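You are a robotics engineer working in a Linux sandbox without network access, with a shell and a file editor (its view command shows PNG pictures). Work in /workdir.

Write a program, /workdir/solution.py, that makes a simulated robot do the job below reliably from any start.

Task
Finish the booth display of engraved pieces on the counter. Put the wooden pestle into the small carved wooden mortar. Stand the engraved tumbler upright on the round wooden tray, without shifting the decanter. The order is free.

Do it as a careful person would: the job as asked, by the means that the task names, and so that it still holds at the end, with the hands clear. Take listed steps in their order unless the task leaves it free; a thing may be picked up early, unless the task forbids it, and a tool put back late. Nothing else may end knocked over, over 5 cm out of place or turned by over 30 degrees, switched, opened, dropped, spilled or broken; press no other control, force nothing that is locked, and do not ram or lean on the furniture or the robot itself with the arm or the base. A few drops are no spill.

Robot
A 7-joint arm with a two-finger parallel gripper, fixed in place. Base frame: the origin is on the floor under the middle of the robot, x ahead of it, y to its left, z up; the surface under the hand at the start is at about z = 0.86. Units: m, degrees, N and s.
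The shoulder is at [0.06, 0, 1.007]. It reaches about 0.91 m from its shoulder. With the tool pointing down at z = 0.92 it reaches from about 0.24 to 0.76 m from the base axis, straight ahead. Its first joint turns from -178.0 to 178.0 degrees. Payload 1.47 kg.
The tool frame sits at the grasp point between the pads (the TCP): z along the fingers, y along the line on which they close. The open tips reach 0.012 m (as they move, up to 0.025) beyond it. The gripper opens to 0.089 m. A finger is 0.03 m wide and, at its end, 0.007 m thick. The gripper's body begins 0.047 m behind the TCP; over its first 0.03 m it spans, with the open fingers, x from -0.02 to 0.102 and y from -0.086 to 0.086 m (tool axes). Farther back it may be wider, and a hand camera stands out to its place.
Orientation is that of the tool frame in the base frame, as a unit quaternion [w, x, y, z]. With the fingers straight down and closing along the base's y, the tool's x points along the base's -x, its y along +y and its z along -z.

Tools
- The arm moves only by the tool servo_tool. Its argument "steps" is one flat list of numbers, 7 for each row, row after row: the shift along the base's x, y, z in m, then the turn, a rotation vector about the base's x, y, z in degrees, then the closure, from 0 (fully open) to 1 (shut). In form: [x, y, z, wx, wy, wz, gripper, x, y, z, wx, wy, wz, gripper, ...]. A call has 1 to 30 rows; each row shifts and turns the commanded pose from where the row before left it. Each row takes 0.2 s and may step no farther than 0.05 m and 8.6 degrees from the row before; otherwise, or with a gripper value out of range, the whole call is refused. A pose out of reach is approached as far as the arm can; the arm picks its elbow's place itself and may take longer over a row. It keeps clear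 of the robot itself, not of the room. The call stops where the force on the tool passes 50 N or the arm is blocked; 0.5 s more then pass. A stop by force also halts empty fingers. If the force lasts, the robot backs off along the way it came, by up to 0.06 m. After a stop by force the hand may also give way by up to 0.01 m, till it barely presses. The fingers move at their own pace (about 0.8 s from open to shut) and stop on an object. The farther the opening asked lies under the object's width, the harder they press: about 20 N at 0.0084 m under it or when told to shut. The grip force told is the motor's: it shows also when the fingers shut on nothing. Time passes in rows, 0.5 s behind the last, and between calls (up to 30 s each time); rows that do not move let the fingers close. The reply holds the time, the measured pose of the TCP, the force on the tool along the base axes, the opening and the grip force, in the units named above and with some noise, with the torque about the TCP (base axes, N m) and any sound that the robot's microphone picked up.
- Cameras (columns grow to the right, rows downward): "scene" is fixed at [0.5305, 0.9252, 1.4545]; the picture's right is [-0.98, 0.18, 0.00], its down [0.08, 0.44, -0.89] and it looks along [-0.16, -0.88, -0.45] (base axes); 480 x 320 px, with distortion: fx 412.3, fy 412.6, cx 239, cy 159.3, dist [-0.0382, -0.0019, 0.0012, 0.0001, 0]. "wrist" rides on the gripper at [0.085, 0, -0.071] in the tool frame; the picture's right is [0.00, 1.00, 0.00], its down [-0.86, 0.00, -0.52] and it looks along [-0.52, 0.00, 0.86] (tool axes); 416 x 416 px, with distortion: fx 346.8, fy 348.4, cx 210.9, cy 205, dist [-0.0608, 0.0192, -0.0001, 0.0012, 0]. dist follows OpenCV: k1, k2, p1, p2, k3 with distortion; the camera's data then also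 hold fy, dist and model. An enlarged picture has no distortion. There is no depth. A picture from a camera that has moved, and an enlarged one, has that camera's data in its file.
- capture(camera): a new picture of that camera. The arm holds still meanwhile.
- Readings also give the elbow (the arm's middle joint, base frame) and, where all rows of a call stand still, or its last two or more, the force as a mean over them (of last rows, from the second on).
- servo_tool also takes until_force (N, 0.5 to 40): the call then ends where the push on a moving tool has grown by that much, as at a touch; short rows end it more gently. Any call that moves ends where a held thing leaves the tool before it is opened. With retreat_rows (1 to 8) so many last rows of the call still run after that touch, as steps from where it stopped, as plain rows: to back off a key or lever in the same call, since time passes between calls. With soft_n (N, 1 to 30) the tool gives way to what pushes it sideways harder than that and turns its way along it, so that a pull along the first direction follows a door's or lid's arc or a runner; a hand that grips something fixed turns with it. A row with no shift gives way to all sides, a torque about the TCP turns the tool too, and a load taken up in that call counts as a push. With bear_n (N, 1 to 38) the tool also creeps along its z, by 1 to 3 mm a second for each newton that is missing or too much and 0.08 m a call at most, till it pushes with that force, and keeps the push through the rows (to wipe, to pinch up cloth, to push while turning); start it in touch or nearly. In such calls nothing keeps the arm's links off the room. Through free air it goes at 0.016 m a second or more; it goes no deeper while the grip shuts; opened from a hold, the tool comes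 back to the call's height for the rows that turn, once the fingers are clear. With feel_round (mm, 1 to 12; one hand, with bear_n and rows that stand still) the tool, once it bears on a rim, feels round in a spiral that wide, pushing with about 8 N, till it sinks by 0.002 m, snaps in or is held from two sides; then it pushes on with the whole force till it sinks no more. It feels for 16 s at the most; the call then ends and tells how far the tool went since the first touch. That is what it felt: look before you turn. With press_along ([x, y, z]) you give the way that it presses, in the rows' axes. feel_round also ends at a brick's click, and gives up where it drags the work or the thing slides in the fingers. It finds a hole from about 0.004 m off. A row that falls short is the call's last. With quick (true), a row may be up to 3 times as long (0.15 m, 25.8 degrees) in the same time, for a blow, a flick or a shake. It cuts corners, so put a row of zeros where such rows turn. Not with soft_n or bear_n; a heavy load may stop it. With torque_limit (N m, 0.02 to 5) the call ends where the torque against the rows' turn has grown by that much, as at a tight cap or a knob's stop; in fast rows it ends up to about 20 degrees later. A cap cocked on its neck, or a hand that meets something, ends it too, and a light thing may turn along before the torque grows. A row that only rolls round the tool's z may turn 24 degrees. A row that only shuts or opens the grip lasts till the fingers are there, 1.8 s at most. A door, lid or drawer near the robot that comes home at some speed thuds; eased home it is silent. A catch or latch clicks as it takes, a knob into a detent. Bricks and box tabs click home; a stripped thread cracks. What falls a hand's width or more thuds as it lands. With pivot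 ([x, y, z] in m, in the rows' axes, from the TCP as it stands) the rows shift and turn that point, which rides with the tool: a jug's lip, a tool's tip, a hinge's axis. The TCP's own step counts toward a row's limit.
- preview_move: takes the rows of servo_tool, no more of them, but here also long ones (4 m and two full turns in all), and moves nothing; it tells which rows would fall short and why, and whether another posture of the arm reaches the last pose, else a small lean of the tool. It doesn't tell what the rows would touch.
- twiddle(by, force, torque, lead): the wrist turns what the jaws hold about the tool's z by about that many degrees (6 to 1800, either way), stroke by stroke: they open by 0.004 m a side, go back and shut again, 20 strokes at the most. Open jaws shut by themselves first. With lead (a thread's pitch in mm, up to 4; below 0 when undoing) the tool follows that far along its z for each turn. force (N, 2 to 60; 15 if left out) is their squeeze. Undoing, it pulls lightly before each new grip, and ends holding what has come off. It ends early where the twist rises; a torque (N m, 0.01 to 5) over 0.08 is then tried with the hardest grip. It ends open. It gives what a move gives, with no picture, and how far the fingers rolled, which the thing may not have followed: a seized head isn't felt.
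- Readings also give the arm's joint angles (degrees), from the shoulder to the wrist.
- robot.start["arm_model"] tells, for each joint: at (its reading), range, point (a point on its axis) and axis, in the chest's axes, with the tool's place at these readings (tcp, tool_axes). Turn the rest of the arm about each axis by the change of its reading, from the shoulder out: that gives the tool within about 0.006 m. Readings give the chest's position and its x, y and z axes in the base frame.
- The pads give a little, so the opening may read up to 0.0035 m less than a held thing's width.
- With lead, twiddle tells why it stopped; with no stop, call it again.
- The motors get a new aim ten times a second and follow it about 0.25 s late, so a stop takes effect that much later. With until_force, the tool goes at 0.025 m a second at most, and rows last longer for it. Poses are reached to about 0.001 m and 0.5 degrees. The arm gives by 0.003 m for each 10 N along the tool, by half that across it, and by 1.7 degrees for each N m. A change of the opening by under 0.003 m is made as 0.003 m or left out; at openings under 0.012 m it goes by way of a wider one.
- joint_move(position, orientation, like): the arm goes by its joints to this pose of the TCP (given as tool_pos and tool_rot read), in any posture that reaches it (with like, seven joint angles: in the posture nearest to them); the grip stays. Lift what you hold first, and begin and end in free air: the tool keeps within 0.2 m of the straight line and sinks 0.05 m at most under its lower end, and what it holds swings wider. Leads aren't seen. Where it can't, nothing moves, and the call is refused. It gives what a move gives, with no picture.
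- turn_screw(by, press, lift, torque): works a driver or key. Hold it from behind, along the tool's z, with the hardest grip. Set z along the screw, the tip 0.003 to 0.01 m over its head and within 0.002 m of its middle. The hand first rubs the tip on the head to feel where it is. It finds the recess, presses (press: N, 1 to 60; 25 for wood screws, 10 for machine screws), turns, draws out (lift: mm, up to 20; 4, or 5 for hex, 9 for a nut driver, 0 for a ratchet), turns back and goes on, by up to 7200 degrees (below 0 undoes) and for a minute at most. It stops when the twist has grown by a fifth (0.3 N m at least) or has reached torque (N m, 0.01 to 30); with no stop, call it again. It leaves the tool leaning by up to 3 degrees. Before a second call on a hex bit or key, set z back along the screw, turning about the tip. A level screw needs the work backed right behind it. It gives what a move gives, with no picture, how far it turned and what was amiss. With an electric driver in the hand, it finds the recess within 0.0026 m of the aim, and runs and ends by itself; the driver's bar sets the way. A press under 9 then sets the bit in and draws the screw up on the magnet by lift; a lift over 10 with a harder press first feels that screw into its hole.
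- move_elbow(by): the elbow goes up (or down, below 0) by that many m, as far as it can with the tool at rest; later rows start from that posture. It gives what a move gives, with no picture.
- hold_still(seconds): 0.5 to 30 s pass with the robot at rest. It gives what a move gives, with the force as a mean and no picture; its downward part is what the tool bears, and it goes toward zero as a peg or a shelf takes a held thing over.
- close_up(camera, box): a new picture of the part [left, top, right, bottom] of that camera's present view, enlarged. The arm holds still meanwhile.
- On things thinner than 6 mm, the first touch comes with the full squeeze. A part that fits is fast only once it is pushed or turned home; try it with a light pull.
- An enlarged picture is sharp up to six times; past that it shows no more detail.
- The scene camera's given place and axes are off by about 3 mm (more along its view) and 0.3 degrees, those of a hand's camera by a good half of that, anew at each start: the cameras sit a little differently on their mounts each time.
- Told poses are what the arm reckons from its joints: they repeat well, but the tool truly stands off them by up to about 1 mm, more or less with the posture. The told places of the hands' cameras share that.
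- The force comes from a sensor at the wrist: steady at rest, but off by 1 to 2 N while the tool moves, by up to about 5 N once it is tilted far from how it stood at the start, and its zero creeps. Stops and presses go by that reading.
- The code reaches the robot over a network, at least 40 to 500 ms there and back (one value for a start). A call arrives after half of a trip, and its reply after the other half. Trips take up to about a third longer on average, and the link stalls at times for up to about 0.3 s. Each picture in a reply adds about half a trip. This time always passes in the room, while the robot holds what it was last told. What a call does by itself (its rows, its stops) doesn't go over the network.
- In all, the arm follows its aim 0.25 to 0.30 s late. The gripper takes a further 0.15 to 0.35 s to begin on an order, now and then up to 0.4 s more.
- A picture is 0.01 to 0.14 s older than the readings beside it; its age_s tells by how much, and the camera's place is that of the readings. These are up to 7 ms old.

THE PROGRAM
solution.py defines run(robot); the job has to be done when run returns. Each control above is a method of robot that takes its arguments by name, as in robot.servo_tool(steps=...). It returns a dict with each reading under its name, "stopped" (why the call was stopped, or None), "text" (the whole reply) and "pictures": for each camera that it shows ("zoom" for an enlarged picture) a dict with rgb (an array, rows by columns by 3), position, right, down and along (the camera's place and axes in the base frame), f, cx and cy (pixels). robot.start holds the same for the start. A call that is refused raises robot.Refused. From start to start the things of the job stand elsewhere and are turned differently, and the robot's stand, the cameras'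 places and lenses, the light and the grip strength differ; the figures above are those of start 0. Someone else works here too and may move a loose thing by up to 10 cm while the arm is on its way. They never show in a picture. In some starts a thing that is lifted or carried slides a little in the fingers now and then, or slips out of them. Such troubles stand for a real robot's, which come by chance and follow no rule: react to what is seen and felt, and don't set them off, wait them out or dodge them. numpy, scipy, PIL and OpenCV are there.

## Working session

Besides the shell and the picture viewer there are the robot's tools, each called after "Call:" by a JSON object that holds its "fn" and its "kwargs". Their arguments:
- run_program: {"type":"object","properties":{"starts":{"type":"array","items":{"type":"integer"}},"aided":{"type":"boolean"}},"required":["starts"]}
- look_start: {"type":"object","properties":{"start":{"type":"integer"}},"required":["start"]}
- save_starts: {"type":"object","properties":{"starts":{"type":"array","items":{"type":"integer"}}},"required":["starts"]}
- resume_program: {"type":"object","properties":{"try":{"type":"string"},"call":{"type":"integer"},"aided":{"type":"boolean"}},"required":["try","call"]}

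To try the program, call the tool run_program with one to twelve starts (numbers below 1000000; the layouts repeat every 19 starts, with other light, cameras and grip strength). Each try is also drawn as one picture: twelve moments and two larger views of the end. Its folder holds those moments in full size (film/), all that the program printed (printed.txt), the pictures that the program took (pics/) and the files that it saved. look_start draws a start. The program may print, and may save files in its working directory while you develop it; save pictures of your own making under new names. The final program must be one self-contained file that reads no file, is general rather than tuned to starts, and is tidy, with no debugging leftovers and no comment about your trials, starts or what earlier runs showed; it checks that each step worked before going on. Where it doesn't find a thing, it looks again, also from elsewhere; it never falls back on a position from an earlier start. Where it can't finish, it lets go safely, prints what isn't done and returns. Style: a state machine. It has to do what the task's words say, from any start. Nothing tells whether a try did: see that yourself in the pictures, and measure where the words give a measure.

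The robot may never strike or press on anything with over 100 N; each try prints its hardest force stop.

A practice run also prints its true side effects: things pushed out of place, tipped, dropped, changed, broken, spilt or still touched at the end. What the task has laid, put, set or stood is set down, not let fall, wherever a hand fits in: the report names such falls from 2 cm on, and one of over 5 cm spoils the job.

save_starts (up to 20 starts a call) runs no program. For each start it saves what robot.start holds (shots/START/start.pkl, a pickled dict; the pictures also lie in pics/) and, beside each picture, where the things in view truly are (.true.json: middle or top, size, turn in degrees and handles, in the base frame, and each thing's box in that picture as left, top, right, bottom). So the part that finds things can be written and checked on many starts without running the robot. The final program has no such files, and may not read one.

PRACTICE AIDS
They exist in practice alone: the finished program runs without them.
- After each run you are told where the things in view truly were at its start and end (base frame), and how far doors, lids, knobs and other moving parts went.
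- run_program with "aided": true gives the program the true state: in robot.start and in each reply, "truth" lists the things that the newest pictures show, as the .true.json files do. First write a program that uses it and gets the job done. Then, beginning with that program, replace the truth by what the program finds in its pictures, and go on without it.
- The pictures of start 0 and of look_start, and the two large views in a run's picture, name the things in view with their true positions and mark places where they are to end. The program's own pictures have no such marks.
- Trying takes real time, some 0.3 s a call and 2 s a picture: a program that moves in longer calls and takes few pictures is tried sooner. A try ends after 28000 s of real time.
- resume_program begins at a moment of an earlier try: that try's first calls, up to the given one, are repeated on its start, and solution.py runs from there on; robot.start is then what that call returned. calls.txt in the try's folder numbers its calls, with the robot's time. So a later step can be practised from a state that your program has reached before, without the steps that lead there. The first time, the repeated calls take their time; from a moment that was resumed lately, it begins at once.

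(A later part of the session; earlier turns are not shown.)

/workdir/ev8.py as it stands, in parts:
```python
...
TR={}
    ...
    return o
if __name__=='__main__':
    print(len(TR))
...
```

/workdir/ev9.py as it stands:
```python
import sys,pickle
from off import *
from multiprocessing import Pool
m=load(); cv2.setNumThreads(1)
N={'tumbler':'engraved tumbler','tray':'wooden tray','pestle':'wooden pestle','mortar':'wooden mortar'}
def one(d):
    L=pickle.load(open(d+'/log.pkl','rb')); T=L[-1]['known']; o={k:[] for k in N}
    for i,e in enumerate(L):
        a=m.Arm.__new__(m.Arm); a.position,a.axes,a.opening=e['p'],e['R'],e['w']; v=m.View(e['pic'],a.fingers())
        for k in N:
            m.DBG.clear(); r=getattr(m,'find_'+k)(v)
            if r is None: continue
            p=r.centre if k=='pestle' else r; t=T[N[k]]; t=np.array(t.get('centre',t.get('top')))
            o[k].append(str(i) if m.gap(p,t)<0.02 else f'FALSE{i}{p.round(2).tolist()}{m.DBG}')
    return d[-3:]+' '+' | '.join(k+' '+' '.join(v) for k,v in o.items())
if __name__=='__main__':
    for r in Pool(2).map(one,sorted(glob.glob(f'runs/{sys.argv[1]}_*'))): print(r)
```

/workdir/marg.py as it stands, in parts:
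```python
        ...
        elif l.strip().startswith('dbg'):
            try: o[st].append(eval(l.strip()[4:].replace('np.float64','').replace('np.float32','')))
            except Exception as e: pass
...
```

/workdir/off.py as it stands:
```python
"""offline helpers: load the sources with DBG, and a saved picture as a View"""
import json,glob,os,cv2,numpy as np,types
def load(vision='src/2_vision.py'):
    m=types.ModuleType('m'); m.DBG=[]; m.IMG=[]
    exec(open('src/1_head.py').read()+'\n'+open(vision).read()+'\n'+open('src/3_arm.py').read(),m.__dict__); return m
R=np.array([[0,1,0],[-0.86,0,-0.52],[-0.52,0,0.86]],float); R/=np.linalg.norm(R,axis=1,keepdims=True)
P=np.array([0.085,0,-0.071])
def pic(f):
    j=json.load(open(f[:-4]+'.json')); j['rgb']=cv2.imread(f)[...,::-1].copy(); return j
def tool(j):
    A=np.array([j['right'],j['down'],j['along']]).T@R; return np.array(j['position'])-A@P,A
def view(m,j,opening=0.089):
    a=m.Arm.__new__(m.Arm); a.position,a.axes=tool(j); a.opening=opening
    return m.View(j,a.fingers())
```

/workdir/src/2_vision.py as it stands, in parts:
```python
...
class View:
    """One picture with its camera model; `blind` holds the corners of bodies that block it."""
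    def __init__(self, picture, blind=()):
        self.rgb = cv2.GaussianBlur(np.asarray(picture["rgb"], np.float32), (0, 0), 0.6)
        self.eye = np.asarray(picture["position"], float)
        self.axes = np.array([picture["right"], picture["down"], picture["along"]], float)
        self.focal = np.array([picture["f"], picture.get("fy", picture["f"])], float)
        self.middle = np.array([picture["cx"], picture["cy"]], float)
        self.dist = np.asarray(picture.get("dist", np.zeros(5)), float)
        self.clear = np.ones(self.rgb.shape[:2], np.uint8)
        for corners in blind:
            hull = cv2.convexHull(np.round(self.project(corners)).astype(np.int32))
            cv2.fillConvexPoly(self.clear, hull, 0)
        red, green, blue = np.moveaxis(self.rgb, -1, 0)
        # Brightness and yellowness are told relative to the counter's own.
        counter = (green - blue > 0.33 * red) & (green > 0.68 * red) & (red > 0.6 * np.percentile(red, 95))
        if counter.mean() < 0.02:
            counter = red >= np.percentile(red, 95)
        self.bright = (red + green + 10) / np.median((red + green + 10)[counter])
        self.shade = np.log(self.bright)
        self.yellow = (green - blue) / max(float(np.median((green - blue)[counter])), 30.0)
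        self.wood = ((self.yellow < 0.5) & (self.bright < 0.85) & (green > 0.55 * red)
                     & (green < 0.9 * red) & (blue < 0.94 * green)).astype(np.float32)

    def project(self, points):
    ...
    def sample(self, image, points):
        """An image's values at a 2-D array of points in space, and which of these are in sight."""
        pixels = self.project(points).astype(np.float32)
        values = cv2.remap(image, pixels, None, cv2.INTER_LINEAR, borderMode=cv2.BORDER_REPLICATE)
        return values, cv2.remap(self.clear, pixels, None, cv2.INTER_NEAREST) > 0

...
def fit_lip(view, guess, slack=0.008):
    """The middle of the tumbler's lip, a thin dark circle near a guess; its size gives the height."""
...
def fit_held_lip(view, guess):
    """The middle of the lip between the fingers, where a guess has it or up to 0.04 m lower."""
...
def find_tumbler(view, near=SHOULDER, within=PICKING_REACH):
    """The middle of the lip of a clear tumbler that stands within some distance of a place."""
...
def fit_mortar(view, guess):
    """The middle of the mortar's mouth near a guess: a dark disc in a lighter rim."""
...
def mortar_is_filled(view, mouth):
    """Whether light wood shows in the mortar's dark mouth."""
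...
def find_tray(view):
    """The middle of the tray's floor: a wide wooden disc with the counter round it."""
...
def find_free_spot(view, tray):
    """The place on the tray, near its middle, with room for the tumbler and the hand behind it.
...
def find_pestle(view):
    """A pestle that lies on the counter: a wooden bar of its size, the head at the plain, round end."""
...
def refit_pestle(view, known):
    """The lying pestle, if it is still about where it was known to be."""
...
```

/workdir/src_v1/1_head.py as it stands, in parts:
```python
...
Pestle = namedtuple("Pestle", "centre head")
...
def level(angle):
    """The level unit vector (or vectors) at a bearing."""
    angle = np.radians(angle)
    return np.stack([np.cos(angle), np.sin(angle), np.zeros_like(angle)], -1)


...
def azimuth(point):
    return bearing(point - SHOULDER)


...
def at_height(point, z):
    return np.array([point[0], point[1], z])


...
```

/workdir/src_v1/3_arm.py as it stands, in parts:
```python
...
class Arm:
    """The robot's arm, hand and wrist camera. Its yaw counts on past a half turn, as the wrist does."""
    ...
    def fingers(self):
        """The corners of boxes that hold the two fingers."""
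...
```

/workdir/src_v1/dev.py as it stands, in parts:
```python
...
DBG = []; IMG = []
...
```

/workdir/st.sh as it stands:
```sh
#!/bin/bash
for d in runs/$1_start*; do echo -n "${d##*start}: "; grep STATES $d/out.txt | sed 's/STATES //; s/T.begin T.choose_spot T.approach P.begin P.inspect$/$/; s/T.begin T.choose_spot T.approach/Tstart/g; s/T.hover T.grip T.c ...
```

Call:
{"fn": "run_program", "kwargs": {"starts": [580021,292,247,299,262,255,268,222,273,311,286,301]}}

```text
start 580021: the program ran to its end; ended at 158 s after 84 calls; force stops 0; side effects: none; picture: runs/028_start580021/film.png
truly, at the start (base frame, m): wooden pestle middle [0.049, 0.431, 0.872], turned -45.0 degrees; wooden mortar middle [0.262, 0.719, 0.912], turned 148.0 degrees; engraved tumbler middle [0.288, 0.292, 0.909], turned 12.0 degrees; wooden tray top [0.631, 0.494, 0.872], turned -45.0 degrees; slate coaster middle [0.394, 0.409, 0.862], turned -47.0 degrees; wooden coaster middle [0.495, 0.311, 0.862], turned -42.0 degrees; star stencil middle [0.286, 0.541, 0.86], turned -42.0 degrees; glass tile middle [0.601, 0.212, 0.862], turned -47.0 degrees
truly, at the end (base frame, m): wooden pestle middle [0.256, 0.704, 0.954], turned 165.0 degrees; wooden mortar middle [0.262, 0.719, 0.912], turned 148.0 degrees; engraved tumbler middle [0.593, 0.463, 0.921], turned -65.0 degrees; wooden tray top [0.631, 0.494, 0.872], turned -45.0 degrees; star stencil middle [0.286, 0.541, 0.86], turned -42.0 degrees; slate coaster middle [0.394, 0.409, 0.862], turned -47.0 degrees; heart stencil middle [0.187, 0.633, 0.86], turned -49.0 degrees
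truly, parts that move: red turn button turns from 0 (shut) to 90 (open) degrees: -0 at the start, -0 to -0 on the way, -0 at the end; first string lowest planter turns from 0 (shut) to 12 (open) degrees: 0 at the start, 0 to 0 on the way, 0 at the end; first string lower planter turns from 0 (shut) to 12 (open) degrees: 0 at the start, 0 to 0 on the way, 0 at the end; second string lowest planter turns from 0 (shut) to 12 (open) degrees: 0 at the start, 0 to 0 on the way, 0 at the end; second string lower planter turns from 0 (shut) to 12 (open) degrees: 0 at the start, 0 to 0 on the way, 0 at the end; top left drawer unit drawer slides from 0 (shut) to 475 (open) mm: 0 at the start, 0 to 0 on the way, 0 at the end; left counter cupboard door turns from 0 (shut) to 108 (open) degrees: 0 at the start, 0 to 0 on the way, 0 at the end
Done: standing the tumbler on the tray.
Done: putting the pestle into the mortar.

start 292: the program ran to its end; ended at 157 s after 93 calls; force stops 0; side effects: none; picture: runs/028_start292/film.png
truly, at the start (base frame, m): wooden pestle middle [0.389, 0.27, 0.872], turned -90.0 degrees; wooden mortar middle [0.81, 0.328, 0.912], turned -90.0 degrees; engraved tumbler middle [0.426, -0.107, 0.909], turned 75.0 degrees; wooden tray top [0.845, -0.097, 0.872], turned -90.0 degrees
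truly, at the end (base frame, m): wooden pestle middle [0.795, 0.322, 0.954], turned 114.0 degrees; wooden mortar middle [0.81, 0.328, 0.912], turned -90.0 degrees; engraved tumbler middle [0.792, -0.083, 0.921], turned 0.0 degrees; wooden tray top [0.845, -0.097, 0.872], turned -90.0 degrees; star stencil middle [0.635, 0.18, 0.86], turned -87.0 degrees; slate coaster middle [0.618, 0.01, 0.862], turned -92.0 degrees; heart stencil middle [0.63, 0.315, 0.86], turned -94.0 degrees
truly, parts that move: red turn button turns from 0 (shut) to 90 (open) degrees: -0 at the start, -0 to -0 on the way, -0 at the end; first string upper planter turns from 0 (shut) to 12 (open) degrees: -0 at the start, -0 to -0 on the way, -0 at the end; first string lowest planter turns from 0 (shut) to 12 (open) degrees: 0 at the start, 0 to 0 on the way, 0 at the end; first string lower planter turns from 0 (shut) to 12 (open) degrees: 0 at the start, 0 to 0 on the way, 0 at the end; second string lower planter turns from 0 (shut) to 12 (open) degrees: 0 at the start, 0 to 0 on the way, 0 at the end; top left drawer unit drawer slides from 0 (shut) to 475 (open) mm: 0 at the start, 0 to 0 on the way, 0 at the end; left counter cupboard door turns from 0 (shut) to 108 (open) degrees: 0 at the start, 0 to 0 on the way, 0 at the end
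Done: standing the tumbler on the tray.
Done: putting the pestle into the mortar.

start 247: the program ran to its end; ended at 158 s after 90 calls; force stops 0; side effects: none; picture: runs/028_start247/film.png
truly, at the start (base frame, m): wooden pestle middle [0.289, 0.27, 0.872], turned -90.0 degrees; wooden mortar middle [0.673, 0.22, 0.912], turned -41.0 degrees; engraved tumbler middle [0.317, 0.1, 0.909], turned 73.0 degrees; wooden tray top [0.745, -0.097, 0.872], turned -90.0 degrees; slate coaster middle [0.518, 0.01, 0.862], turned -92.0 degrees; star stencil middle [0.535, 0.18, 0.86], turned -87.0 degrees; heart stencil middle [0.53, 0.315, 0.86], turned -94.0 degrees
truly, at the end (base frame, m): wooden pestle middle [0.658, 0.215, 0.954], turned 111.0 degrees; wooden mortar middle [0.673, 0.22, 0.912], turned -41.0 degrees; engraved tumbler middle [0.699, -0.075, 0.921], turned -31.0 degrees; star stencil middle [0.535, 0.18, 0.86], turned -87.0 degrees; slate coaster middle [0.518, 0.01, 0.862], turned -92.0 degrees; heart stencil middle [0.53, 0.315, 0.86], turned -94.0 degrees; wooden coaster middle [0.52, -0.13, 0.862], turned -87.0 degrees; air plant middle [0.691, 0.449, 1.011], turned -90.0 degrees
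truly, parts that move: first string upper planter turns from 0 (shut) to 12 (open) degrees: -0 at the start, -0 to -0 on the way, -0 at the end; second string upper planter turns from 0 (shut) to 12 (open) degrees: 0 at the start, 0 to 0 on the way, 0 at the end; red turn button turns from 0 (shut) to 90 (open) degrees: -0 at the start, -0 to -0 on the way, -0 at the end; first string lowest planter turns from 0 (shut) to 12 (open) degrees: 0 at the start, 0 to 0 on the way, 0 at the end; first string lower planter turns from 0 (shut) to 12 (open) degrees: 0 at the start, 0 to 0 on the way, 0 at the end; second string lower planter turns from 0 (shut) to 12 (open) degrees: 0 at the start, 0 to 0 on the way, 0 at the end; top left drawer unit drawer slides from 0 (shut) to 475 (open) mm: 0 at the start, 0 to 0 on the way, 0 at the end; left counter cupboard door turns from 0 (shut) to 108 (open) degrees: 0 at the start, 0 to 0 on the way, 0 at the end
Done: standing the tumbler on the tray.
Done: putting the pestle into the mortar.

start 299: the program ran to its end; ended at 158 s after 84 calls; force stops 0; side effects: none; picture: runs/028_start299/film.png
truly, at the start (base frame, m): wooden pestle middle [0.049, 0.431, 0.872], turned -45.0 degrees; wooden mortar middle [0.312, 0.668, 0.912], turned 32.0 degrees; engraved tumbler middle [0.177, 0.377, 0.909], turned 59.0 degrees; wooden tray top [0.631, 0.494, 0.872], turned -45.0 degrees; wooden coaster middle [0.495, 0.311, 0.862], turned -42.0 degrees; slate coaster middle [0.394, 0.409, 0.862], turned -47.0 degrees
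truly, at the end (base frame, m): wooden pestle middle [0.305, 0.654, 0.954], turned 157.0 degrees; wooden mortar middle [0.312, 0.668, 0.912], turned 32.0 degrees; engraved tumbler middle [0.587, 0.466, 0.921], turned -25.0 degrees; star stencil middle [0.286, 0.541, 0.86], turned -42.0 degrees; slate coaster middle [0.394, 0.409, 0.862], turned -47.0 degrees; heart stencil middle [0.187, 0.633, 0.86], turned -49.0 degrees; wooden coaster middle [0.495, 0.311, 0.862], turned -42.0 degrees
truly, parts that move: red turn button turns from 0 (shut) to 90 (open) degrees: -0 at the start, -0 to -0 on the way, -0 at the end; second string lowest planter turns from 0 (shut) to 12 (open) degrees: 0 at the start, 0 to 0 on the way, 0 at the end; top left drawer unit drawer slides from 0 (shut) to 475 (open) mm: 0 at the start, 0 to 0 on the way, 0 at the end; left counter cupboard door turns from 0 (shut) to 108 (open) degrees: 0 at the start, 0 to 0 on the way, 0 at the end; first string lower planter turns from 0 (shut) to 12 (open) degrees: 0 at the start, 0 to 0 on the way, 0 at the end
Done: standing the tumbler on the tray.
Done: putting the pestle into the mortar.

start 262: the program ran to its end; ended at 127 s after 91 calls; force stops 0; side effects: none; picture: runs/028_start262/film.png
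truly, at the start (base frame, m): wooden pestle middle [0.049, 0.431, 0.872], turned -45.0 degrees; wooden mortar middle [0.306, 0.694, 0.912], turned 49.0 degrees; engraved tumbler middle [0.431, 0.156, 0.909], turned -53.0 degrees; wooden tray top [0.631, 0.494, 0.872], turned -45.0 degrees; wooden coaster middle [0.495, 0.311, 0.862], turned -42.0 degrees; glass tile middle [0.601, 0.212, 0.862], turned -47.0 degrees
truly, at the end (base frame, m): wooden pestle middle [0.302, 0.679, 0.953], turned 172.0 degrees; wooden mortar middle [0.306, 0.694, 0.912], turned 49.0 degrees; engraved tumbler middle [0.587, 0.475, 0.921], turned -112.0 degrees; wooden tray top [0.631, 0.494, 0.872], turned -45.0 degrees; star stencil middle [0.286, 0.541, 0.86], turned -42.0 degrees; slate coaster middle [0.394, 0.409, 0.862], turned -47.0 degrees; heart stencil middle [0.187, 0.633, 0.86], turned -49.0 degrees
truly, parts that move: red turn button turns from 0 (shut) to 90 (open) degrees: -0 at the start, -0 to -0 on the way, -0 at the end; first string lowest planter turns from 0 (shut) to 12 (open) degrees: 0 at the start, 0 to 0 on the way, 0 at the end; first string lower planter turns from 0 (shut) to 12 (open) degrees: 0 at the start, 0 to 0 on the way, 0 at the end; second string lower planter turns from 0 (shut) to 12 (open) degrees: 0 at the start, 0 to 0 on the way, 0 at the end; top left drawer unit drawer slides from 0 (shut) to 475 (open) mm: 0 at the start, 0 to 0 on the way, 0 at the end; left counter cupboard door turns from 0 (shut) to 108 (open) degrees: 0 at the start, 0 to 0 on the way, 0 at the end
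Done: standing the tumbler on the tray.
Done: putting the pestle into the mortar.

start 255: the program ran to its end; ended at 146 s after 89 calls; force stops 0; side effects: none; picture: runs/028_start255/film.png
truly, at the start (base frame, m): wooden pestle middle [0.049, 0.431, 0.872], turned -45.0 degrees; wooden mortar middle [0.262, 0.719, 0.912], turned 148.0 degrees; engraved tumbler middle [0.288, 0.292, 0.909], turned 12.0 degrees; wooden tray top [0.631, 0.494, 0.872], turned -45.0 degrees; wooden coaster middle [0.495, 0.311, 0.862], turned -42.0 degrees; slate coaster middle [0.394, 0.409, 0.862], turned -47.0 degrees; glass tile middle [0.601, 0.212, 0.862], turned -47.0 degrees; glass stopper middle [0.694, 0.548, 1.087], turned -65.0 degrees
truly, at the end (base frame, m): wooden pestle middle [0.256, 0.705, 0.953], turned 163.0 degrees; wooden mortar middle [0.262, 0.719, 0.912], turned 148.0 degrees; engraved tumbler middle [0.585, 0.472, 0.921], turned -69.0 degrees; wooden tray top [0.631, 0.494, 0.872], turned -45.0 degrees; star stencil middle [0.286, 0.541, 0.86], turned -42.0 degrees; slate coaster middle [0.394, 0.409, 0.862], turned -47.0 degrees; heart stencil middle [0.187, 0.633, 0.86], turned -49.0 degrees
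truly, parts that move: first string upper planter turns from 0 (shut) to 12 (open) degrees: -0 at the start, -0 to -0 on the way, -0 at the end; red turn button turns from 0 (shut) to 90 (open) degrees: -0 at the start, -0 to -0 on the way, -0 at the end; first string lowest planter turns from 0 (shut) to 12 (open) degrees: 0 at the start, 0 to 0 on the way, 0 at the end; first string lower planter turns from 0 (shut) to 12 (open) degrees: 0 at the start, 0 to 0 on the way, 0 at the end; second string lower planter turns from 0 (shut) to 12 (open) degrees: 0 at the start, 0 to 0 on the way, 0 at the end; top left drawer unit drawer slides from 0 (shut) to 475 (open) mm: 0 at the start, 0 to 0 on the way, 0 at the end; left counter cupboard door turns from 0 (shut) to 108 (open) degrees: 0 at the start, 0 to 0 on the way, 0 at the end
Done: standing the tumbler on the tray.
Done: putting the pestle into the mortar.

start 268: the program ran to its end; ended at 150 s after 92 calls; force stops 0; side effects: none; picture: runs/028_start268/film.png
truly, at the start (base frame, m): wooden pestle middle [0.289, 0.22, 0.872], turned -90.0 degrees; wooden mortar middle [0.681, 0.14, 0.912], turned 172.0 degrees; engraved tumbler middle [0.335, -0.2, 0.909], turned 15.0 degrees; wooden tray top [0.745, -0.147, 0.872], turned -90.0 degrees
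truly, at the end (base frame, m): wooden pestle middle [0.666, 0.136, 0.954], turned 101.0 degrees; wooden mortar middle [0.681, 0.14, 0.912], turned 172.0 degrees; engraved tumbler middle [0.69, -0.144, 0.921], turned -37.0 degrees; wooden tray top [0.745, -0.147, 0.872], turned -90.0 degrees; star stencil middle [0.535, 0.13, 0.86], turned -87.0 degrees; slate coaster middle [0.518, -0.04, 0.862], turned -92.0 degrees; heart stencil middle [0.53, 0.265, 0.86], turned -94.0 degrees; wooden coaster middle [0.52, -0.18, 0.862], turned -87.0 degrees; air plant middle [0.691, 0.399, 1.011], turned -90.0 degrees; glass stopper middle [0.828, -0.154, 1.087], turned -110.0 degrees
truly, parts that move: red turn button turns from 0 (shut) to 90 (open) degrees: -0 at the start, -0 to -0 on the way, -0 at the end; black turn button turns from 0 (shut) to 90 (open) degrees: 0 at the start, 0 to 0 on the way, 0 at the end; top left drawer unit drawer slides from 0 (shut) to 475 (open) mm: 0 at the start, 0 to 0 on the way, 0 at the end; left counter cupboard door turns from 0 (shut) to 108 (open) degrees: 0 at the start, 0 to 0 on the way, 0 at the end; first string lower planter turns from 0 (shut) to 12 (open) degrees: 0 at the start, 0 to 0 on the way, 0 at the end; first string lowest planter turns from 0 (shut) to 12 (open) degrees: 0 at the start, 0 to 0 on the way, 0 at the end
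Done: standing the tumbler on the tray.
Done: putting the pestle into the mortar.

start 222: the program ran to its end; ended at 149 s after 94 calls; force stops 0; side effects: none; picture: runs/028_start222/film.png
truly, at the start (base frame, m): wooden pestle middle [0.084, 0.466, 0.872], turned -45.0 degrees; wooden mortar middle [0.394, 0.714, 0.912], turned -153.0 degrees; engraved tumbler middle [0.257, 0.268, 0.909], turned 79.0 degrees; wooden tray top [0.666, 0.529, 0.872], turned -45.0 degrees
truly, at the end (base frame, m): wooden pestle middle [0.387, 0.7, 0.953], turned 154.0 degrees; wooden mortar middle [0.394, 0.714, 0.912], turned -153.0 degrees; engraved tumbler middle [0.617, 0.511, 0.921], turned -1.0 degrees; wooden tray top [0.666, 0.529, 0.872], turned -45.0 degrees; slate coaster middle [0.43, 0.444, 0.862], turned -47.0 degrees; star stencil middle [0.322, 0.576, 0.86], turned -42.0 degrees; heart stencil middle [0.222, 0.668, 0.86], turned -49.0 degrees; wooden coaster middle [0.53, 0.347, 0.862], turned -42.0 degrees
truly, parts that move: red turn button turns from 0 (shut) to 90 (open) degrees: -0 at the start, -0 to -0 on the way, -0 at the end; first string upper planter turns from 0 (shut) to 12 (open) degrees: -0 at the start, -0 to -0 on the way, -0 at the end; first string lowest planter turns from 0 (shut) to 12 (open) degrees: 0 at the start, 0 to 0 on the way, 0 at the end; first string lower planter turns from 0 (shut) to 12 (open) degrees: 0 at the start, 0 to 0 on the way, 0 at the end; second string lower planter turns from 0 (shut) to 12 (open) degrees: 0 at the start, 0 to 0 on the way, 0 at the end; top left drawer unit drawer slides from 0 (shut) to 475 (open) mm: 0 at the start, 0 to 0 on the way, 0 at the end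; left counter cupboard door turns from 0 (shut) to 108 (open) degrees: 0 at the start, 0 to 0 on the way, 0 at the end
Done: standing the tumbler on the tray.
Done: putting the pestle into the mortar.

start 273: the program ran to its end; ended at 391 s after 256 calls; force stops 0; side effects: none; picture: runs/028_start273/film.png
truly, at the start (base frame, m): wooden pestle middle [0.389, 0.27, 0.872], turned -90.0 degrees; wooden mortar middle [0.81, 0.328, 0.912], turned -90.0 degrees; engraved tumbler middle [0.426, -0.107, 0.909], turned 75.0 degrees; wooden tray top [0.845, -0.097, 0.872], turned -90.0 degrees
truly, at the end (base frame, m): wooden pestle middle [0.796, 0.322, 0.953], turned 127.0 degrees; wooden mortar middle [0.81, 0.328, 0.912], turned -90.0 degrees; engraved tumbler middle [0.794, -0.083, 0.921], turned -6.0 degrees; wooden tray top [0.845, -0.097, 0.872], turned -90.0 degrees; star stencil middle [0.635, 0.18, 0.86], turned -87.0 degrees; slate coaster middle [0.618, 0.01, 0.862], turned -92.0 degrees; heart stencil middle [0.63, 0.315, 0.86], turned -94.0 degrees
truly, parts that move: red turn button turns from 0 (shut) to 90 (open) degrees: -0 at the start, -0 to -0 on the way, -0 at the end; first string upper planter turns from 0 (shut) to 12 (open) degrees: -0 at the start, -0 to -0 on the way, -0 at the end; first string lowest planter turns from 0 (shut) to 12 (open) degrees: 0 at the start, 0 to 0 on the way, 0 at the end; first string lower planter turns from 0 (shut) to 12 (open) degrees: 0 at the start, 0 to 0 on the way, 0 at the end; second string lower planter turns from 0 (shut) to 12 (open) degrees: 0 at the start, 0 to 0 on the way, 0 at the end; top left drawer unit drawer slides from 0 (shut) to 475 (open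) mm: 0 at the start, 0 to 0 on the way, 0 at the end; left counter cupboard door turns from 0 (shut) to 108 (open) degrees: 0 at the start, 0 to 0 on the way, 0 at the end
Done: standing the tumbler on the tray.
Done: putting the pestle into the mortar.

start 311: the program ran to its end; ended at 174 s after 105 calls; force stops 0; side effects: none; picture: runs/028_start311/film.png
truly, at the start (base frame, m): wooden pestle middle [0.389, 0.27, 0.872], turned -90.0 degrees; wooden mortar middle [0.81, 0.328, 0.912], turned -90.0 degrees; engraved tumbler middle [0.426, -0.107, 0.909], turned 75.0 degrees; wooden tray top [0.845, -0.097, 0.872], turned -90.0 degrees
truly, at the end (base frame, m): wooden pestle middle [0.796, 0.322, 0.953], turned 118.0 degrees; wooden mortar middle [0.81, 0.328, 0.912], turned -90.0 degrees; engraved tumbler middle [0.791, -0.088, 0.921], turned -8.0 degrees; wooden tray top [0.845, -0.097, 0.872], turned -90.0 degrees; star stencil middle [0.635, 0.18, 0.86], turned -87.0 degrees; slate coaster middle [0.618, 0.01, 0.862], turned -92.0 degrees; heart stencil middle [0.63, 0.315, 0.86], turned -94.0 degrees
truly, parts that move: red turn button turns from 0 (shut) to 90 (open) degrees: -0 at the start, -0 to -0 on the way, -0 at the end; first string upper planter turns from 0 (shut) to 12 (open) degrees: -0 at the start, -0 to -0 on the way, -0 at the end; first string lowest planter turns from 0 (shut) to 12 (open) degrees: 0 at the start, 0 to 0 on the way, 0 at the end; first string lower planter turns from 0 (shut) to 12 (open) degrees: 0 at the start, 0 to 0 on the way, 0 at the end; second string lower planter turns from 0 (shut) to 12 (open) degrees: 0 at the start, 0 to 0 on the way, 0 at the end; top left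 drawer unit drawer slides from 0 (shut) to 475 (open) mm: 0 at the start, 0 to 0 on the way, 0 at the end; left counter cupboard door turns from 0 (shut) to 108 (open) degrees: 0 at the start, 0 to 0 on the way, 0 at the end
Done: standing the tumbler on the tray.
Done: putting the pestle into the mortar.

start 286: the program ran to its end; ended at 116 s after 77 calls; force stops 0; side effects: none; picture: runs/028_start286/film.png
truly, at the start (base frame, m): wooden pestle middle [0.049, 0.431, 0.872], turned -45.0 degrees; wooden mortar middle [0.356, 0.657, 0.912], turned 56.0 degrees; engraved tumbler middle [0.371, 0.269, 0.909], turned -20.0 degrees; wooden tray top [0.631, 0.494, 0.872], turned -45.0 degrees
truly, at the end (base frame, m): wooden pestle middle [0.35, 0.643, 0.953], turned 155.0 degrees; wooden mortar middle [0.356, 0.657, 0.912], turned 56.0 degrees; engraved tumbler middle [0.58, 0.479, 0.921], turned -103.0 degrees; wooden tray top [0.631, 0.494, 0.872], turned -45.0 degrees; slate coaster middle [0.395, 0.409, 0.862], turned -47.0 degrees; star stencil middle [0.286, 0.541, 0.86], turned -42.0 degrees; heart stencil middle [0.187, 0.633, 0.86], turned -49.0 degrees; wooden coaster middle [0.495, 0.311, 0.862], turned -42.0 degrees
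truly, parts that move: first string upper planter turns from 0 (shut) to 12 (open) degrees: -0 at the start, -0 to -0 on the way, -0 at the end; red turn button turns from 0 (shut) to 90 (open) degrees: -0 at the start, -0 to -0 on the way, -0 at the end; first string lowest planter turns from 0 (shut) to 12 (open) degrees: 0 at the start, 0 to 0 on the way, 0 at the end; first string lower planter turns from 0 (shut) to 12 (open) degrees: 0 at the start, 0 to 0 on the way, 0 at the end; second string lower planter turns from 0 (shut) to 12 (open) degrees: 0 at the start, 0 to 0 on the way, 0 at the end; top left drawer unit drawer slides from 0 (shut) to 475 (open) mm: 0 at the start, 0 to 0 on the way, 0 at the end; left counter cupboard door turns from 0 (shut) to 108 (open) degrees: 0 at the start, 0 to 0 on the way, 0 at the end
Done: standing the tumbler on the tray.
Done: putting the pestle into the mortar.

start 301: the program ran to its end; ended at 149 s after 86 calls; force stops 0; side effects: none; picture: runs/028_start301/film.png
truly, at the start (base frame, m): wooden pestle middle [0.013, 0.466, 0.872], turned -45.0 degrees; wooden mortar middle [0.237, 0.742, 0.912], turned -47.0 degrees; engraved tumbler middle [0.25, 0.162, 0.909], turned 3.0 degrees; wooden tray top [0.595, 0.529, 0.872], turned -45.0 degrees; star stencil middle [0.251, 0.576, 0.86], turned -42.0 degrees
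truly, at the end (base frame, m): wooden pestle middle [0.234, 0.727, 0.953], turned 179.0 degrees; wooden mortar middle [0.237, 0.742, 0.912], turned -47.0 degrees; engraved tumbler middle [0.553, 0.496, 0.921], turned -82.0 degrees; wooden tray top [0.595, 0.529, 0.872], turned -45.0 degrees; star stencil middle [0.251, 0.576, 0.86], turned -42.0 degrees; slate coaster middle [0.359, 0.444, 0.862], turned -47.0 degrees; heart stencil middle [0.152, 0.668, 0.86], turned -49.0 degrees
truly, parts that move: red turn button turns from 0 (shut) to 90 (open) degrees: -0 at the start, -0 to -0 on the way, -0 at the end; first string upper planter turns from 0 (shut) to 12 (open) degrees: -0 at the start, -0 to -0 on the way, -0 at the end; second string upper planter turns from 0 (shut) to 12 (open) degrees: 0 at the start, 0 to 0 on the way, 0 at the end; first string lowest planter turns from 0 (shut) to 12 (open) degrees: 0 at the start, 0 to 0 on the way, 0 at the end; first string lower planter turns from 0 (shut) to 12 (open) degrees: 0 at the start, 0 to 0 on the way, 0 at the end; second string lower planter turns from 0 (shut) to 12 (open) degrees: 0 at the start, 0 to 0 on the way, 0 at the end; top left drawer unit drawer slides from 0 (shut) to 475 (open) mm: 0 at the start, 0 to 0 on the way, 0 at the end; left counter cupboard door turns from 0 (shut) to 108 (open) degrees: 0 at the start, 0 to 0 on the way, 0 at the end
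Done: standing the tumbler on the tray.
Done: putting the pestle into the mortar.
```

```bash
cd /workdir && ./st.sh 028 | cut -c1-420; grep -n "^[TP]\.\|dbg" runs/028_start273/out.txt | sed 's/np.float64//g' | cut -c1-110 | awk 'NR<=24' 
```

```text
222: Tstart T.hover T.approach TRIP Pstart PAIM PUT $
247: Tstart TRIP Pstart PAIM PUT $
255: Tstart T.hover T.approach TRIP Pstart PAIM PUT $
262: Tstart TRIP Pstart PAIM PUT $
268: Tstart T.hover T.approach TRIP Pstart PAIM PUT $
273: Tstart TRIP TRIP TRIP Pstart P.approach P.approach P.approach P.approach PAIM PUT $
286: Tstart TRIP Pstart PAIM PUT $
292: Tstart TRIP Pstart PAIM PUT $
299: Tstart TRIP Pstart PAIM PUT $
301: Tstart TRIP Pstart PAIM PUT $
311: Tstart TRIP TRIP Pstart PAIM PUT $
580021: Tstart TRIP Pstart PAIM PUT $
2:T.begin
5:      dbg [0.25, 0.0, 0.38, 0.0]
8:      dbg [0.0, 0.72, 0.0]
11:      dbg [0.62, 0.0, 0.83, [(0.261, 0.24), (0.255, 0.02)], 0.0]
14:      dbg [0.0, 0.0]
17:      dbg [0.0, 0.0]
20:      dbg [0.0, 0.0]
23:      dbg [0.0, 0.55, (1.0, 31.3)]
26:      dbg [0.45, (0.96, 167.2)]
28:T.choose_spot
32:      dbg [0.75, (0.96, 168.3), (0.025, 708)]
34:T.approach
40:T.hover
43:      dbg [0.29]
47:T.grip
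50:      dbg [[0.96, 0.75, 0.61, 0.59, 0.43]]
53:      dbg [[0.98, 0.82, 0.59, 0.52, 0.44]]
55:T.carry
58:      dbg [[1.0, 0.88, 0.63, 0.5, 0.44]]
61:      dbg [[1.0, 0.92, 0.55, 0.51, 0.33]]
64:      dbg [[0.46, 0.6, 0.64, 0.6, 0.59]]
66:T.set_down
69:T.release
73:T.inspect
```

```bash
cd /workdir && awk '/^P.begin/{p=1} p' runs/028_start273/out.txt | grep "^P\.\|dbg\|look" | sed 's/np.float64//g; s/ (.*wooden.*//; s/^ *look \([0-9]*\).*/L\1/' | awk '/^L/{l=$0; next} /^P/{print; next} {if (length($0)>20) print l, $0}' | cut -c1-150 | head -40; python3 - <<'EOF'
import pickle
from off import *
m=load(); L=pickle.load(open('runs/028_start273/log.pkl','rb'))
idx=[i for i,e in enumerate(L) if e['tag']=='P.approach']; print(idx[:6],idx[-3:]); carry=[i for i,e in enumerate(L) if e['tag']=='T.carry']
ims=[]
for i in (2,idx[0],idx[-1]):
    e=L[i]; v=m.View(e['pic']); im=np.asarray(e['pic']['rgb'],np.uint8)[...,::-1].copy(); cv2.putText(im,str(i),(3,14),0,0.5,(255,255,255),2)
    ims.append(np.vstack([im,(np.dstack([v.wood]*3)*255).astype(np.uint8)]))
    c=v.project(np.array([[0.389,0.27+d,0.884] for d in (-.03,0,.03)])).round().astype(int); print([v.rgb[y,x].round().tolist() for x,y in c if 0<=x<416 and 0<=y<416])
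cv2.imwrite('v/a.png',np.hstack(ims))
EOF
```

```text
P.begin
P.inspect
L35       dbg [(1.0, 31.8), 0.5]
P.approach
P.approach
L43       dbg [0.06, 0.08, 0.84, [(0.131, 0.02), (0.134, 0.03)], [(24.131, 0.02), (25.676, 0.01)]]
L45       dbg [0.0, 0.0, 0.79, [(0.15, 0.11), (0.163, 0.11)], [(22.782, 0.05), (24.488, 0.08)]]
L48       dbg [0.32, 0.78, [(0.285, 0.18), (0.279, 0.03)]]
P.approach
L56       dbg [0.06, 0.07, 0.84, [(0.137, 0.02), (0.14, 0.05)], [(25.478, 0.02), (27.236, 0.02)]]
L58       dbg [0.04, 0.13, 0.84, [(0.163, 0.11), (0.167, 0.02)], [(22.189, 0.03), (23.004, 0.02)]]
L62       dbg [0.52, 0.96, [(0.321, 0.22), (0.315, 0.03)]]
P.approach
L72       dbg [0.0, 0.0, 0.85, [(0.156, 0.05), (0.158, 0.04)], [(20.633, 0.05), (22.724, 0.1)]]
L79       dbg [0.63, 0.8, [(0.268, 0.26), (0.259, 0.02)]]
P.approach
L89       dbg [0.0, 0.0, 0.82, [(0.154, 0.04), (0.158, 0.13)], [(19.05, 0.11), (21.127, 0.12)]]
L100       dbg [0.64, 0.84, [(0.264, 0.18), (0.258, 0.02)]]
L101       dbg [0.55, 0.76, [(0.225, 0.28), (0.218, 0.03)]]
P.choose_grasp
P.hover
P.grip
P.carry
P.face_mortar
L104       dbg [(0.55, 0.55, [1.5, 0.0, 1.2, -3.3])]
L105       dbg [(1.0, 31.6)]
P.insert
P.release
P.inspect
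L106       dbg [(1.0, 31.9), 1.17]
L107       dbg [0.76, (0.96, 168.1)]
P.begin
P.inspect
L109       dbg [(1.0, 31.9), 1.16]
[36, 37, 38, 39, 40, 41] [99, 100, 101]
[[198.0, 180.0, 82.0], [124.0, 109.0, 89.0], [177.0, 160.0, 83.0]]
[[170.0, 153.0, 72.0], [99.0, 88.0, 73.0], [164.0, 148.0, 69.0]]
[[183.0, 164.0, 76.0], [111.0, 99.0, 83.0], [173.0, 156.0, 75.0]]
```

View /workdir/v/a.png

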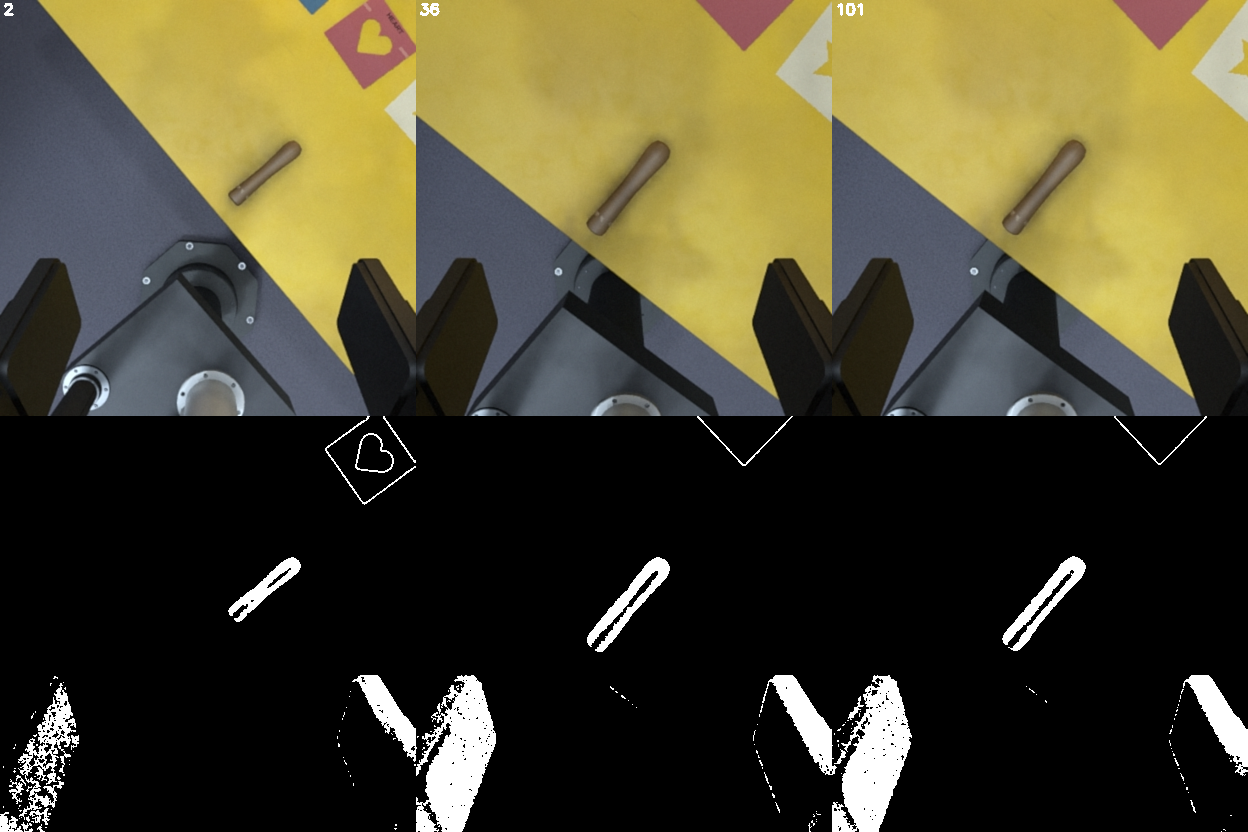

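```bash
cd /workdir && cat > ev10.py <<'EOF'
import re,pickle
from off import *
from ev8 import TR
m=load()
runs={}
for d in sorted(glob.glob('runs/*_start*')): runs[int(d.split('start')[1])]=d
def cast(v):
    red,green,blue=np.moveaxis(v.rgb,-1,0)
    c=(green-blue>0.33*red)&(green>0.68*red)&(red>0.6*np.percentile(red,95))
    u=c&(red<=max(245,np.percentile(red[c],10)))
    return np.median(green[u]/red[u]),np.median(blue[u]/green[u])
rows=[]; keep=[]
for s,d in runs.items():
    if (s%19,'wooden pestle') not in TR: continue
    P0=TR[s%19,'wooden pestle']; head=m.level(0. if P0[0]>0.2 else 45.)
    for f in sorted(glob.glob(d+'/pics/*wrist.png'))[1:]:
        j=json.load(open(f[:-4]+'.json')); p,A=tool(j)
        if p[2]>1.14 and -A[2,2]>np.cos(np.radians(30)) and abs(m.azimuth(p)-m.azimuth(P0))<22:
            v=view(m,pic(f)); pts=P0+np.linspace(-.05,.05,41)[:,None,None]*head+np.linspace(-.007,.007,9)[:,None]*np.cross(m.UP,head)+0.006*m.UP
            c,seen=v.sample(v.rgb,pts); y=v.sample(v.yellow,pts)[0]
            if seen.all() and np.quantile(y,.9)<0.6:
                a,b=cast(v); gr=c[...,1]/c[...,0]; bg=c[...,2]/c[...,1]; br=v.sample(v.bright,pts)[0]
                rows.append((s,a,b,*np.quantile(gr,[.03,.97]),np.quantile(bg,.97),*np.quantile(gr/a,[.03,.97]),np.quantile(bg/b,.97),np.quantile(y,.97),np.quantile(br,.97))); keep.append(f)
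A=np.array(rows); print(len(A),'pictures',len(set(A[:,0])),'starts'); pickle.dump(keep,open('pestle_pics.pkl','wb'))
for k,n in enumerate('cast_gr cast_bg gr_lo gr_hi bg_hi rel_gr_lo rel_gr_hi rel_bg_hi yellow bright'.split(),1):
    print(n,np.quantile(A[:,k],[0,.02,.5,.98,1]).round(2),int(A[A[:,k].argmin(),0]),int(A[A[:,k].argmax(),0]))
EOF
python3 ev10.py 2>&1 | tail -12; python3 - <<'EOF'
import pickle
L=pickle.load(open('/workdir/runs/028_start273/log.pkl','rb')); print([(i,e['tag'][2:5]) for i,e in enumerate(L[:35])])
EOF
grep -A1 "dbg \[\[" runs/028_start273/out.txt | grep dbg | tr -d ' \n' | sed 's/dbg//g; s/np.float64//g'
```

```text
192 pictures 94 starts
cast_gr [0.72 0.73 0.8  0.9  0.9 ] 255 273
cast_bg [0.37 0.4  0.44 0.48 0.5 ] 262 222
gr_lo [0.59 0.65 0.73 0.84 0.84] 580021 273
gr_hi [0.71 0.75 0.83 0.92 0.93] 580021 273
bg_hi [0.76 0.81 0.86 0.9  0.91] 580021 109
rel_gr_lo [0.79 0.85 0.9  0.94 0.94] 580021 117
rel_gr_hi [0.94 1.01 1.03 1.04 1.05] 580021 124
rel_bg_hi [1.75 1.8  1.96 2.1  2.33] 247 262
yellow [0.27 0.29 0.35 0.59 0.7 ] 2 4
bright [0.65 0.66 0.74 0.8  0.81] 273 4
[(0, 'beg'), (1, 'beg'), (2, 'beg'), (3, 'beg'), (4, 'beg'), (5, 'beg'), (6, 'beg'), (7, 'beg'), (8, 'cho'), (9, 'app'), (10, 'hov'), (11, 'hov'), (12, 'gri'), (13, 'gri'), (14, 'car'), (15, 'car'), (16, 'car'), (17, 'ins'), (18, 'hov'), (19, 'hov'), (20, 'gri'), (21, 'gri'), (22, 'car'), (23, 'ins'), (24, 'hov'), (25, 'hov'), (26, 'gri'), (27, 'gri'), (28, 'car'), (29, 'car'), (30, 'car'), (31, 'car'), (32, 'car'), (33, 'car'), (34, 'ins')]
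[[0.96,0.75,0.61,0.59,0.43]][[0.98,0.82,0.59,0.52,0.44]][[1.0,0.88,0.63,0.5,0.44]][[1.0,0.92,0.55,0.51,0.33]][[0.46,0.6,0.64,0.6,0.59]][[0.95,0.73,0.58,0.4,0.37]][[0.96,0.73,0.66,0.5,0.47]][[0.68,0.69,0.9,0.87,0.92]][[0.98,0.77,0.72,0.54,0.44]][[1.0,0.75,0.61,0.49,0.34]][[1.0,0.73,0.58,0.45,0.29]][[1.0,0.79,0.56,0.42,0.32]][[0.96,0.68,0.51,0.38,0.3]][[0.98,0.62,0.52,0.31,0.27]][[1.0,0.66,0.45,0.42,0.41]][[0.91,0.7,0.48,0.32,0.29]]
```

```bash
cd /workdir && cp src/2_vision.py old_vision.py && python3 - <<'EOF'
def sub(f,a,b,n=1):
    s=open(f).read(); assert s.count(a)==n,(a,s.count(a)); open(f,'w').write(s.replace(a,b))
V='src/2_vision.py'
sub(V,"# Brightness and yellowness are told","# Brightness and colours are told")
sub(V,"(green > 0.68 * red) & (red","(green > 0.65 * red) & (red")
sub(V,'''        self.wood = ((self.yellow < 0.5) & (self.bright < 0.85) & (green > 0.55 * red)
                     & (green < 0.9 * red) & (blue < 0.94 * green)).astype(np.float32)
''','''        unclipped = counter & (red <= max(245, np.percentile(red[counter], 10)))
        hue = (green + 1) / (red + 1)
        hue /= np.median(hue[unclipped])
        self.wood = ((self.yellow < 0.5) & (self.bright < 0.88) & (hue > 0.68) & (hue < 1.12)
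                     & (blue < 0.95 * green)).astype(np.float32)
''')
EOF
cat > ev11.py <<'EOF'
import sys,re,pickle
from off import *
from ev8 import TR
from multiprocessing import Pool
M=[load('old_vision.py'),load()]; cv2.setNumThreads(1)
def bar(m,v):
    fp=m.fit_pestle
    def stop(*a): raise StopIteration
    m.fit_pestle=stop; m.DBG.clear()
    try: m.find_pestle(v)
    except StopIteration: pass
    m.fit_pestle=fp; return m.DBG[0]
def one(f):
    j=pic(f); return [bar(m,view(m,j)) for m in M]
if __name__=='__main__':
    fs=pickle.load(open('pestle_pics.pkl','rb')); A=np.array(Pool(2).map(one,fs))
    for k in(0,1): print('old new'.split()[k],np.quantile(A[:,k],[0,.02,.05,.1,.5]).round(2),[(fs[i][5:].replace('/pics','')[:-10],A[i,k]) for i in np.argsort(A[:,k])[:5]])
EOF
time python3 ev11.py
```

```text
old [0.64 0.69 0.74 0.99 1.  ] [('028_start273/166', np.float64(0.64)), ('028_start273/198', np.float64(0.65)), ('028_start273/239', np.float64(0.67)), ('028_start273/109', np.float64(0.69)), ('028_start273/141', np.float64(0.69))]
new [0.99 0.99 1.   1.   1.  ] [('007_start9/052', np.float64(0.99)), ('018_start127/010', np.float64(0.99)), ('016_start108/010', np.float64(0.99)), ('016_start107/007', np.float64(0.99)), ('028_start247/076', np.float64(0.99))]
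real	1m37.798s
user	2m58.933s
sys	0m3.718s
```

```bash
cd /workdir && cat > ev12.py <<'EOF'
import sys,re,pickle,collections
from off import *
from ev8 import TR
from multiprocessing import Pool
m=load(); cv2.setNumThreads(1)
AUG={'plain':((1,1,1),0,0),'warm':((1.05,1,.93),0,0),'cold':((.95,1,1.07),0,0),'green':((.97,1.03,.97),0,0),'pink':((1.03,.97,1.03),0,0),
     'bright':((1.1,1.1,1.1),0,0),'dark+grain':((.75,.75,.75),0,2.0),'blur':((1,1,1),0.8,1.0)}
def aug(p,k):
    g,b,n=AUG[k]; im=np.asarray(p['rgb'],np.float32)*g
    if b: im=cv2.GaussianBlur(im,(0,0),b)
    im=im+np.random.default_rng(0).normal(0,1,im.shape)*n
    return dict(p,rgb=np.clip(im,0,255).round())
def one(d):
    s=int(d.split('start')[1]); L=pickle.load(open(d+'/log.pkl','rb')); out=[]
    mort=m.at_height(TR[s%19,'wooden mortar'],m.MORTAR_RIM_Z); P0=TR[s%19,'wooden pestle']; head=m.level(0. if P0[0]>0.2 else 45.)
    done=collections.Counter(); put=False
    for i,e in enumerate(L):
        t=e['tag']; done[t]+=1; put|=t=='P.face_mortar'
        if done[t]>{'T.carry':8,'T.begin':9}.get(t,2): continue
        a=m.Arm.__new__(m.Arm); a.position,a.axes,a.opening=e['p'],e['R'],e['w']; ref={}
        for k in AUG:
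            v=m.View(aug(e['pic'],k),() if t in('T.carry','T.grip') else a.fingers()); m.DBG.clear(); r={}
            if t=='T.begin': r={n:getattr(m,'find_'+n)(v) for n in('tumbler','tray','mortar')}
            elif t=='T.choose_spot':
                r['tray']=m.find_tray(v); r['spot']=None if r['tray'] is None else m.find_free_spot(v,r['tray'])
            elif t in('T.hover','T.inspect'):
                if k=='plain': g=m.find_tumbler(v,e['p'],0.15)
                r['find']=m.find_tumbler(v,e['p'],0.15)
                if g is not None: r['lip']=m.fit_lip(v,g+(0.003,0.002,0))
            elif t in('T.carry','T.grip'): r['held']=m.fit_held_lip(v,e['p']+0.024*m.UP)
            elif t=='P.inspect':
                r['mouth']=m.fit_mortar(v,mort); r['fill']=np.zeros(3) if m.mortar_is_filled(v,mort)==put else None
            elif t=='P.approach':
                p=m.find_pestle(v); r['pestle']=None if p is None else p.centre+0.05*p.head
            elif t=='P.hover':
                p=m.refit_pestle(v,m.Pestle(P0+(0.002,0.002,0),head)); r['pestle']=None if p is None else p.centre
            for n,x in r.items():
                if k=='plain': ref[n]=x
                y=ref.get(n)
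                res='none' if x is None and y is None else 'lost' if x is None else 'new' if y is None else 'same' if np.linalg.norm(x-y)<{'spot':.03,'tray':.008}.get(n,.004) else 'moved'
                out.append((t+':'+n,k,res,s,i,None if x is None else x.round(3).tolist(),None if y is None else y.round(3).tolist(),str(m.DBG)))
    return out
if __name__=='__main__':
    O=sum(Pool(2).map(one,sorted(glob.glob(f'runs/{sys.argv[1]}_*')),1),[]); pickle.dump(O,open('ev12.pkl','wb'))
    for key in sorted({o[0] for o in O}):
        c=collections.Counter(o[2] for o in O if o[0]==key and o[1]!='plain'); bad=collections.Counter((o[2],o[1]) for o in O if o[0]==key and o[2] in('lost','moved'))
        print(key,dict(c),{a+'/'+b:n for (a,b),n in bad.items()})
EOF
time timeout 570 python3 ev12.py 028 2>&1 | tail -20
```

```text
P.approach:pestle {'same': 91} {}
P.hover:pestle {'same': 168} {}
P.inspect:fill {'same': 168} {}
P.inspect:mouth {'same': 168} {}
T.begin:mortar {'none': 434, 'same': 154} {}
T.begin:tray {'none': 504, 'same': 84} {}
T.begin:tumbler {'none': 469, 'same': 117, 'lost': 2} {'lost/blur': 2}
T.carry:held {'same': 658, 'none': 7} {}
T.choose_spot:spot {'same': 84, 'none': 84} {}
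T.choose_spot:tray {'same': 168} {}
T.grip:held {'same': 168} {}
T.hover:find {'none': 21, 'same': 97, 'lost': 1} {'lost/blur': 1}
T.hover:lip {'same': 98} {}
T.inspect:find {'same': 89, 'none': 5, 'new': 2, 'lost': 2} {'lost/pink': 1, 'lost/bright': 1}
T.inspect:lip {'same': 91} {}
real	6m9.910s
user	11m1.761s
sys	0m11.684s
```

```bash
cd /workdir && for k in plain warm cold bright; do echo $k; sed "s/m.View(e\['pic'\],a.fingers())/m.View(aug(e['pic'],'$k'),a.fingers())/; s/^from multiprocessing/from ev12 import aug\nfrom multiprocessing/" ev9.py > ev9b.py; python3 ev9b.py 027 | cut -c1-200 > ev9_$k.txt; grep -c FALSE ev9_$k.txt; grep FALSE ev9_$k.txt; wc -w < ev9_$k.txt; done; cat ev9_plain.txt
```

```text
plain
1
255 tumbler 2 12 13 | tray 5 6 18 19 | pestle FALSE0[0.23, 0.06, 0.87][0.31, 0.02, 0.87, [(0.085, 0.04), (0.084, 0.02)], [(67.337, 0.01), (65.748, 0.03)]] 3 13 14 15 16 17 | mortar 4 5 17
153
warm
0
140
cold
0
141
bright
2
255 tumbler 2 12 13 | tray 5 6 18 19 | pestle FALSE0[0.23, 0.06, 0.87][0.31, 0.02, 0.84, [(0.085, 0.04), (0.084, 0.02)], [(73.232, 0.02), (71.239, 0.03)]] 3 13 14 15 16 17 | mortar 4 5 17
301 tumbler 1 2 12 13 | tray 5 6 18 19 | pestle FALSE0[0.23, 0.06, 0.87][0.49, 0.03, 0.75, [(0.083, 0.07), (0.081, 0.05)], [(57.484, 0.07), (56.782, 0.07)]] 3 13 14 15 16 | mortar 4 17
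166
222 tumbler 2 12 13 | tray 5 6 18 19 | pestle 2 3 4 13 14 16 17 | mortar 4 5 17 18
247 tumbler 1 2 11 12 | tray 8 20 21 | pestle 2 12 13 | mortar 6 7 19
255 tumbler 2 12 13 | tray 5 6 18 19 | pestle FALSE0[0.23, 0.06, 0.87][0.31, 0.02, 0.87, [(0.085, 0.04), (0.084, 0.02)], [(67.337, 0.01), (65.748, 0.03)]] 3 13 14 15 16 17 | mortar 4 5 17
268 tumbler 0 9 10 | tray 8 20 21 | pestle 1 2 12 13 | mortar 7 19 20
292 tumbler 0 10 11 | tray 7 8 20 21 | pestle 1 2 11 12 13 18 19 | mortar 6 7 19
301 tumbler 1 2 12 13 | tray 5 6 18 19 | pestle 3 13 14 15 16 | mortar 4 17
```

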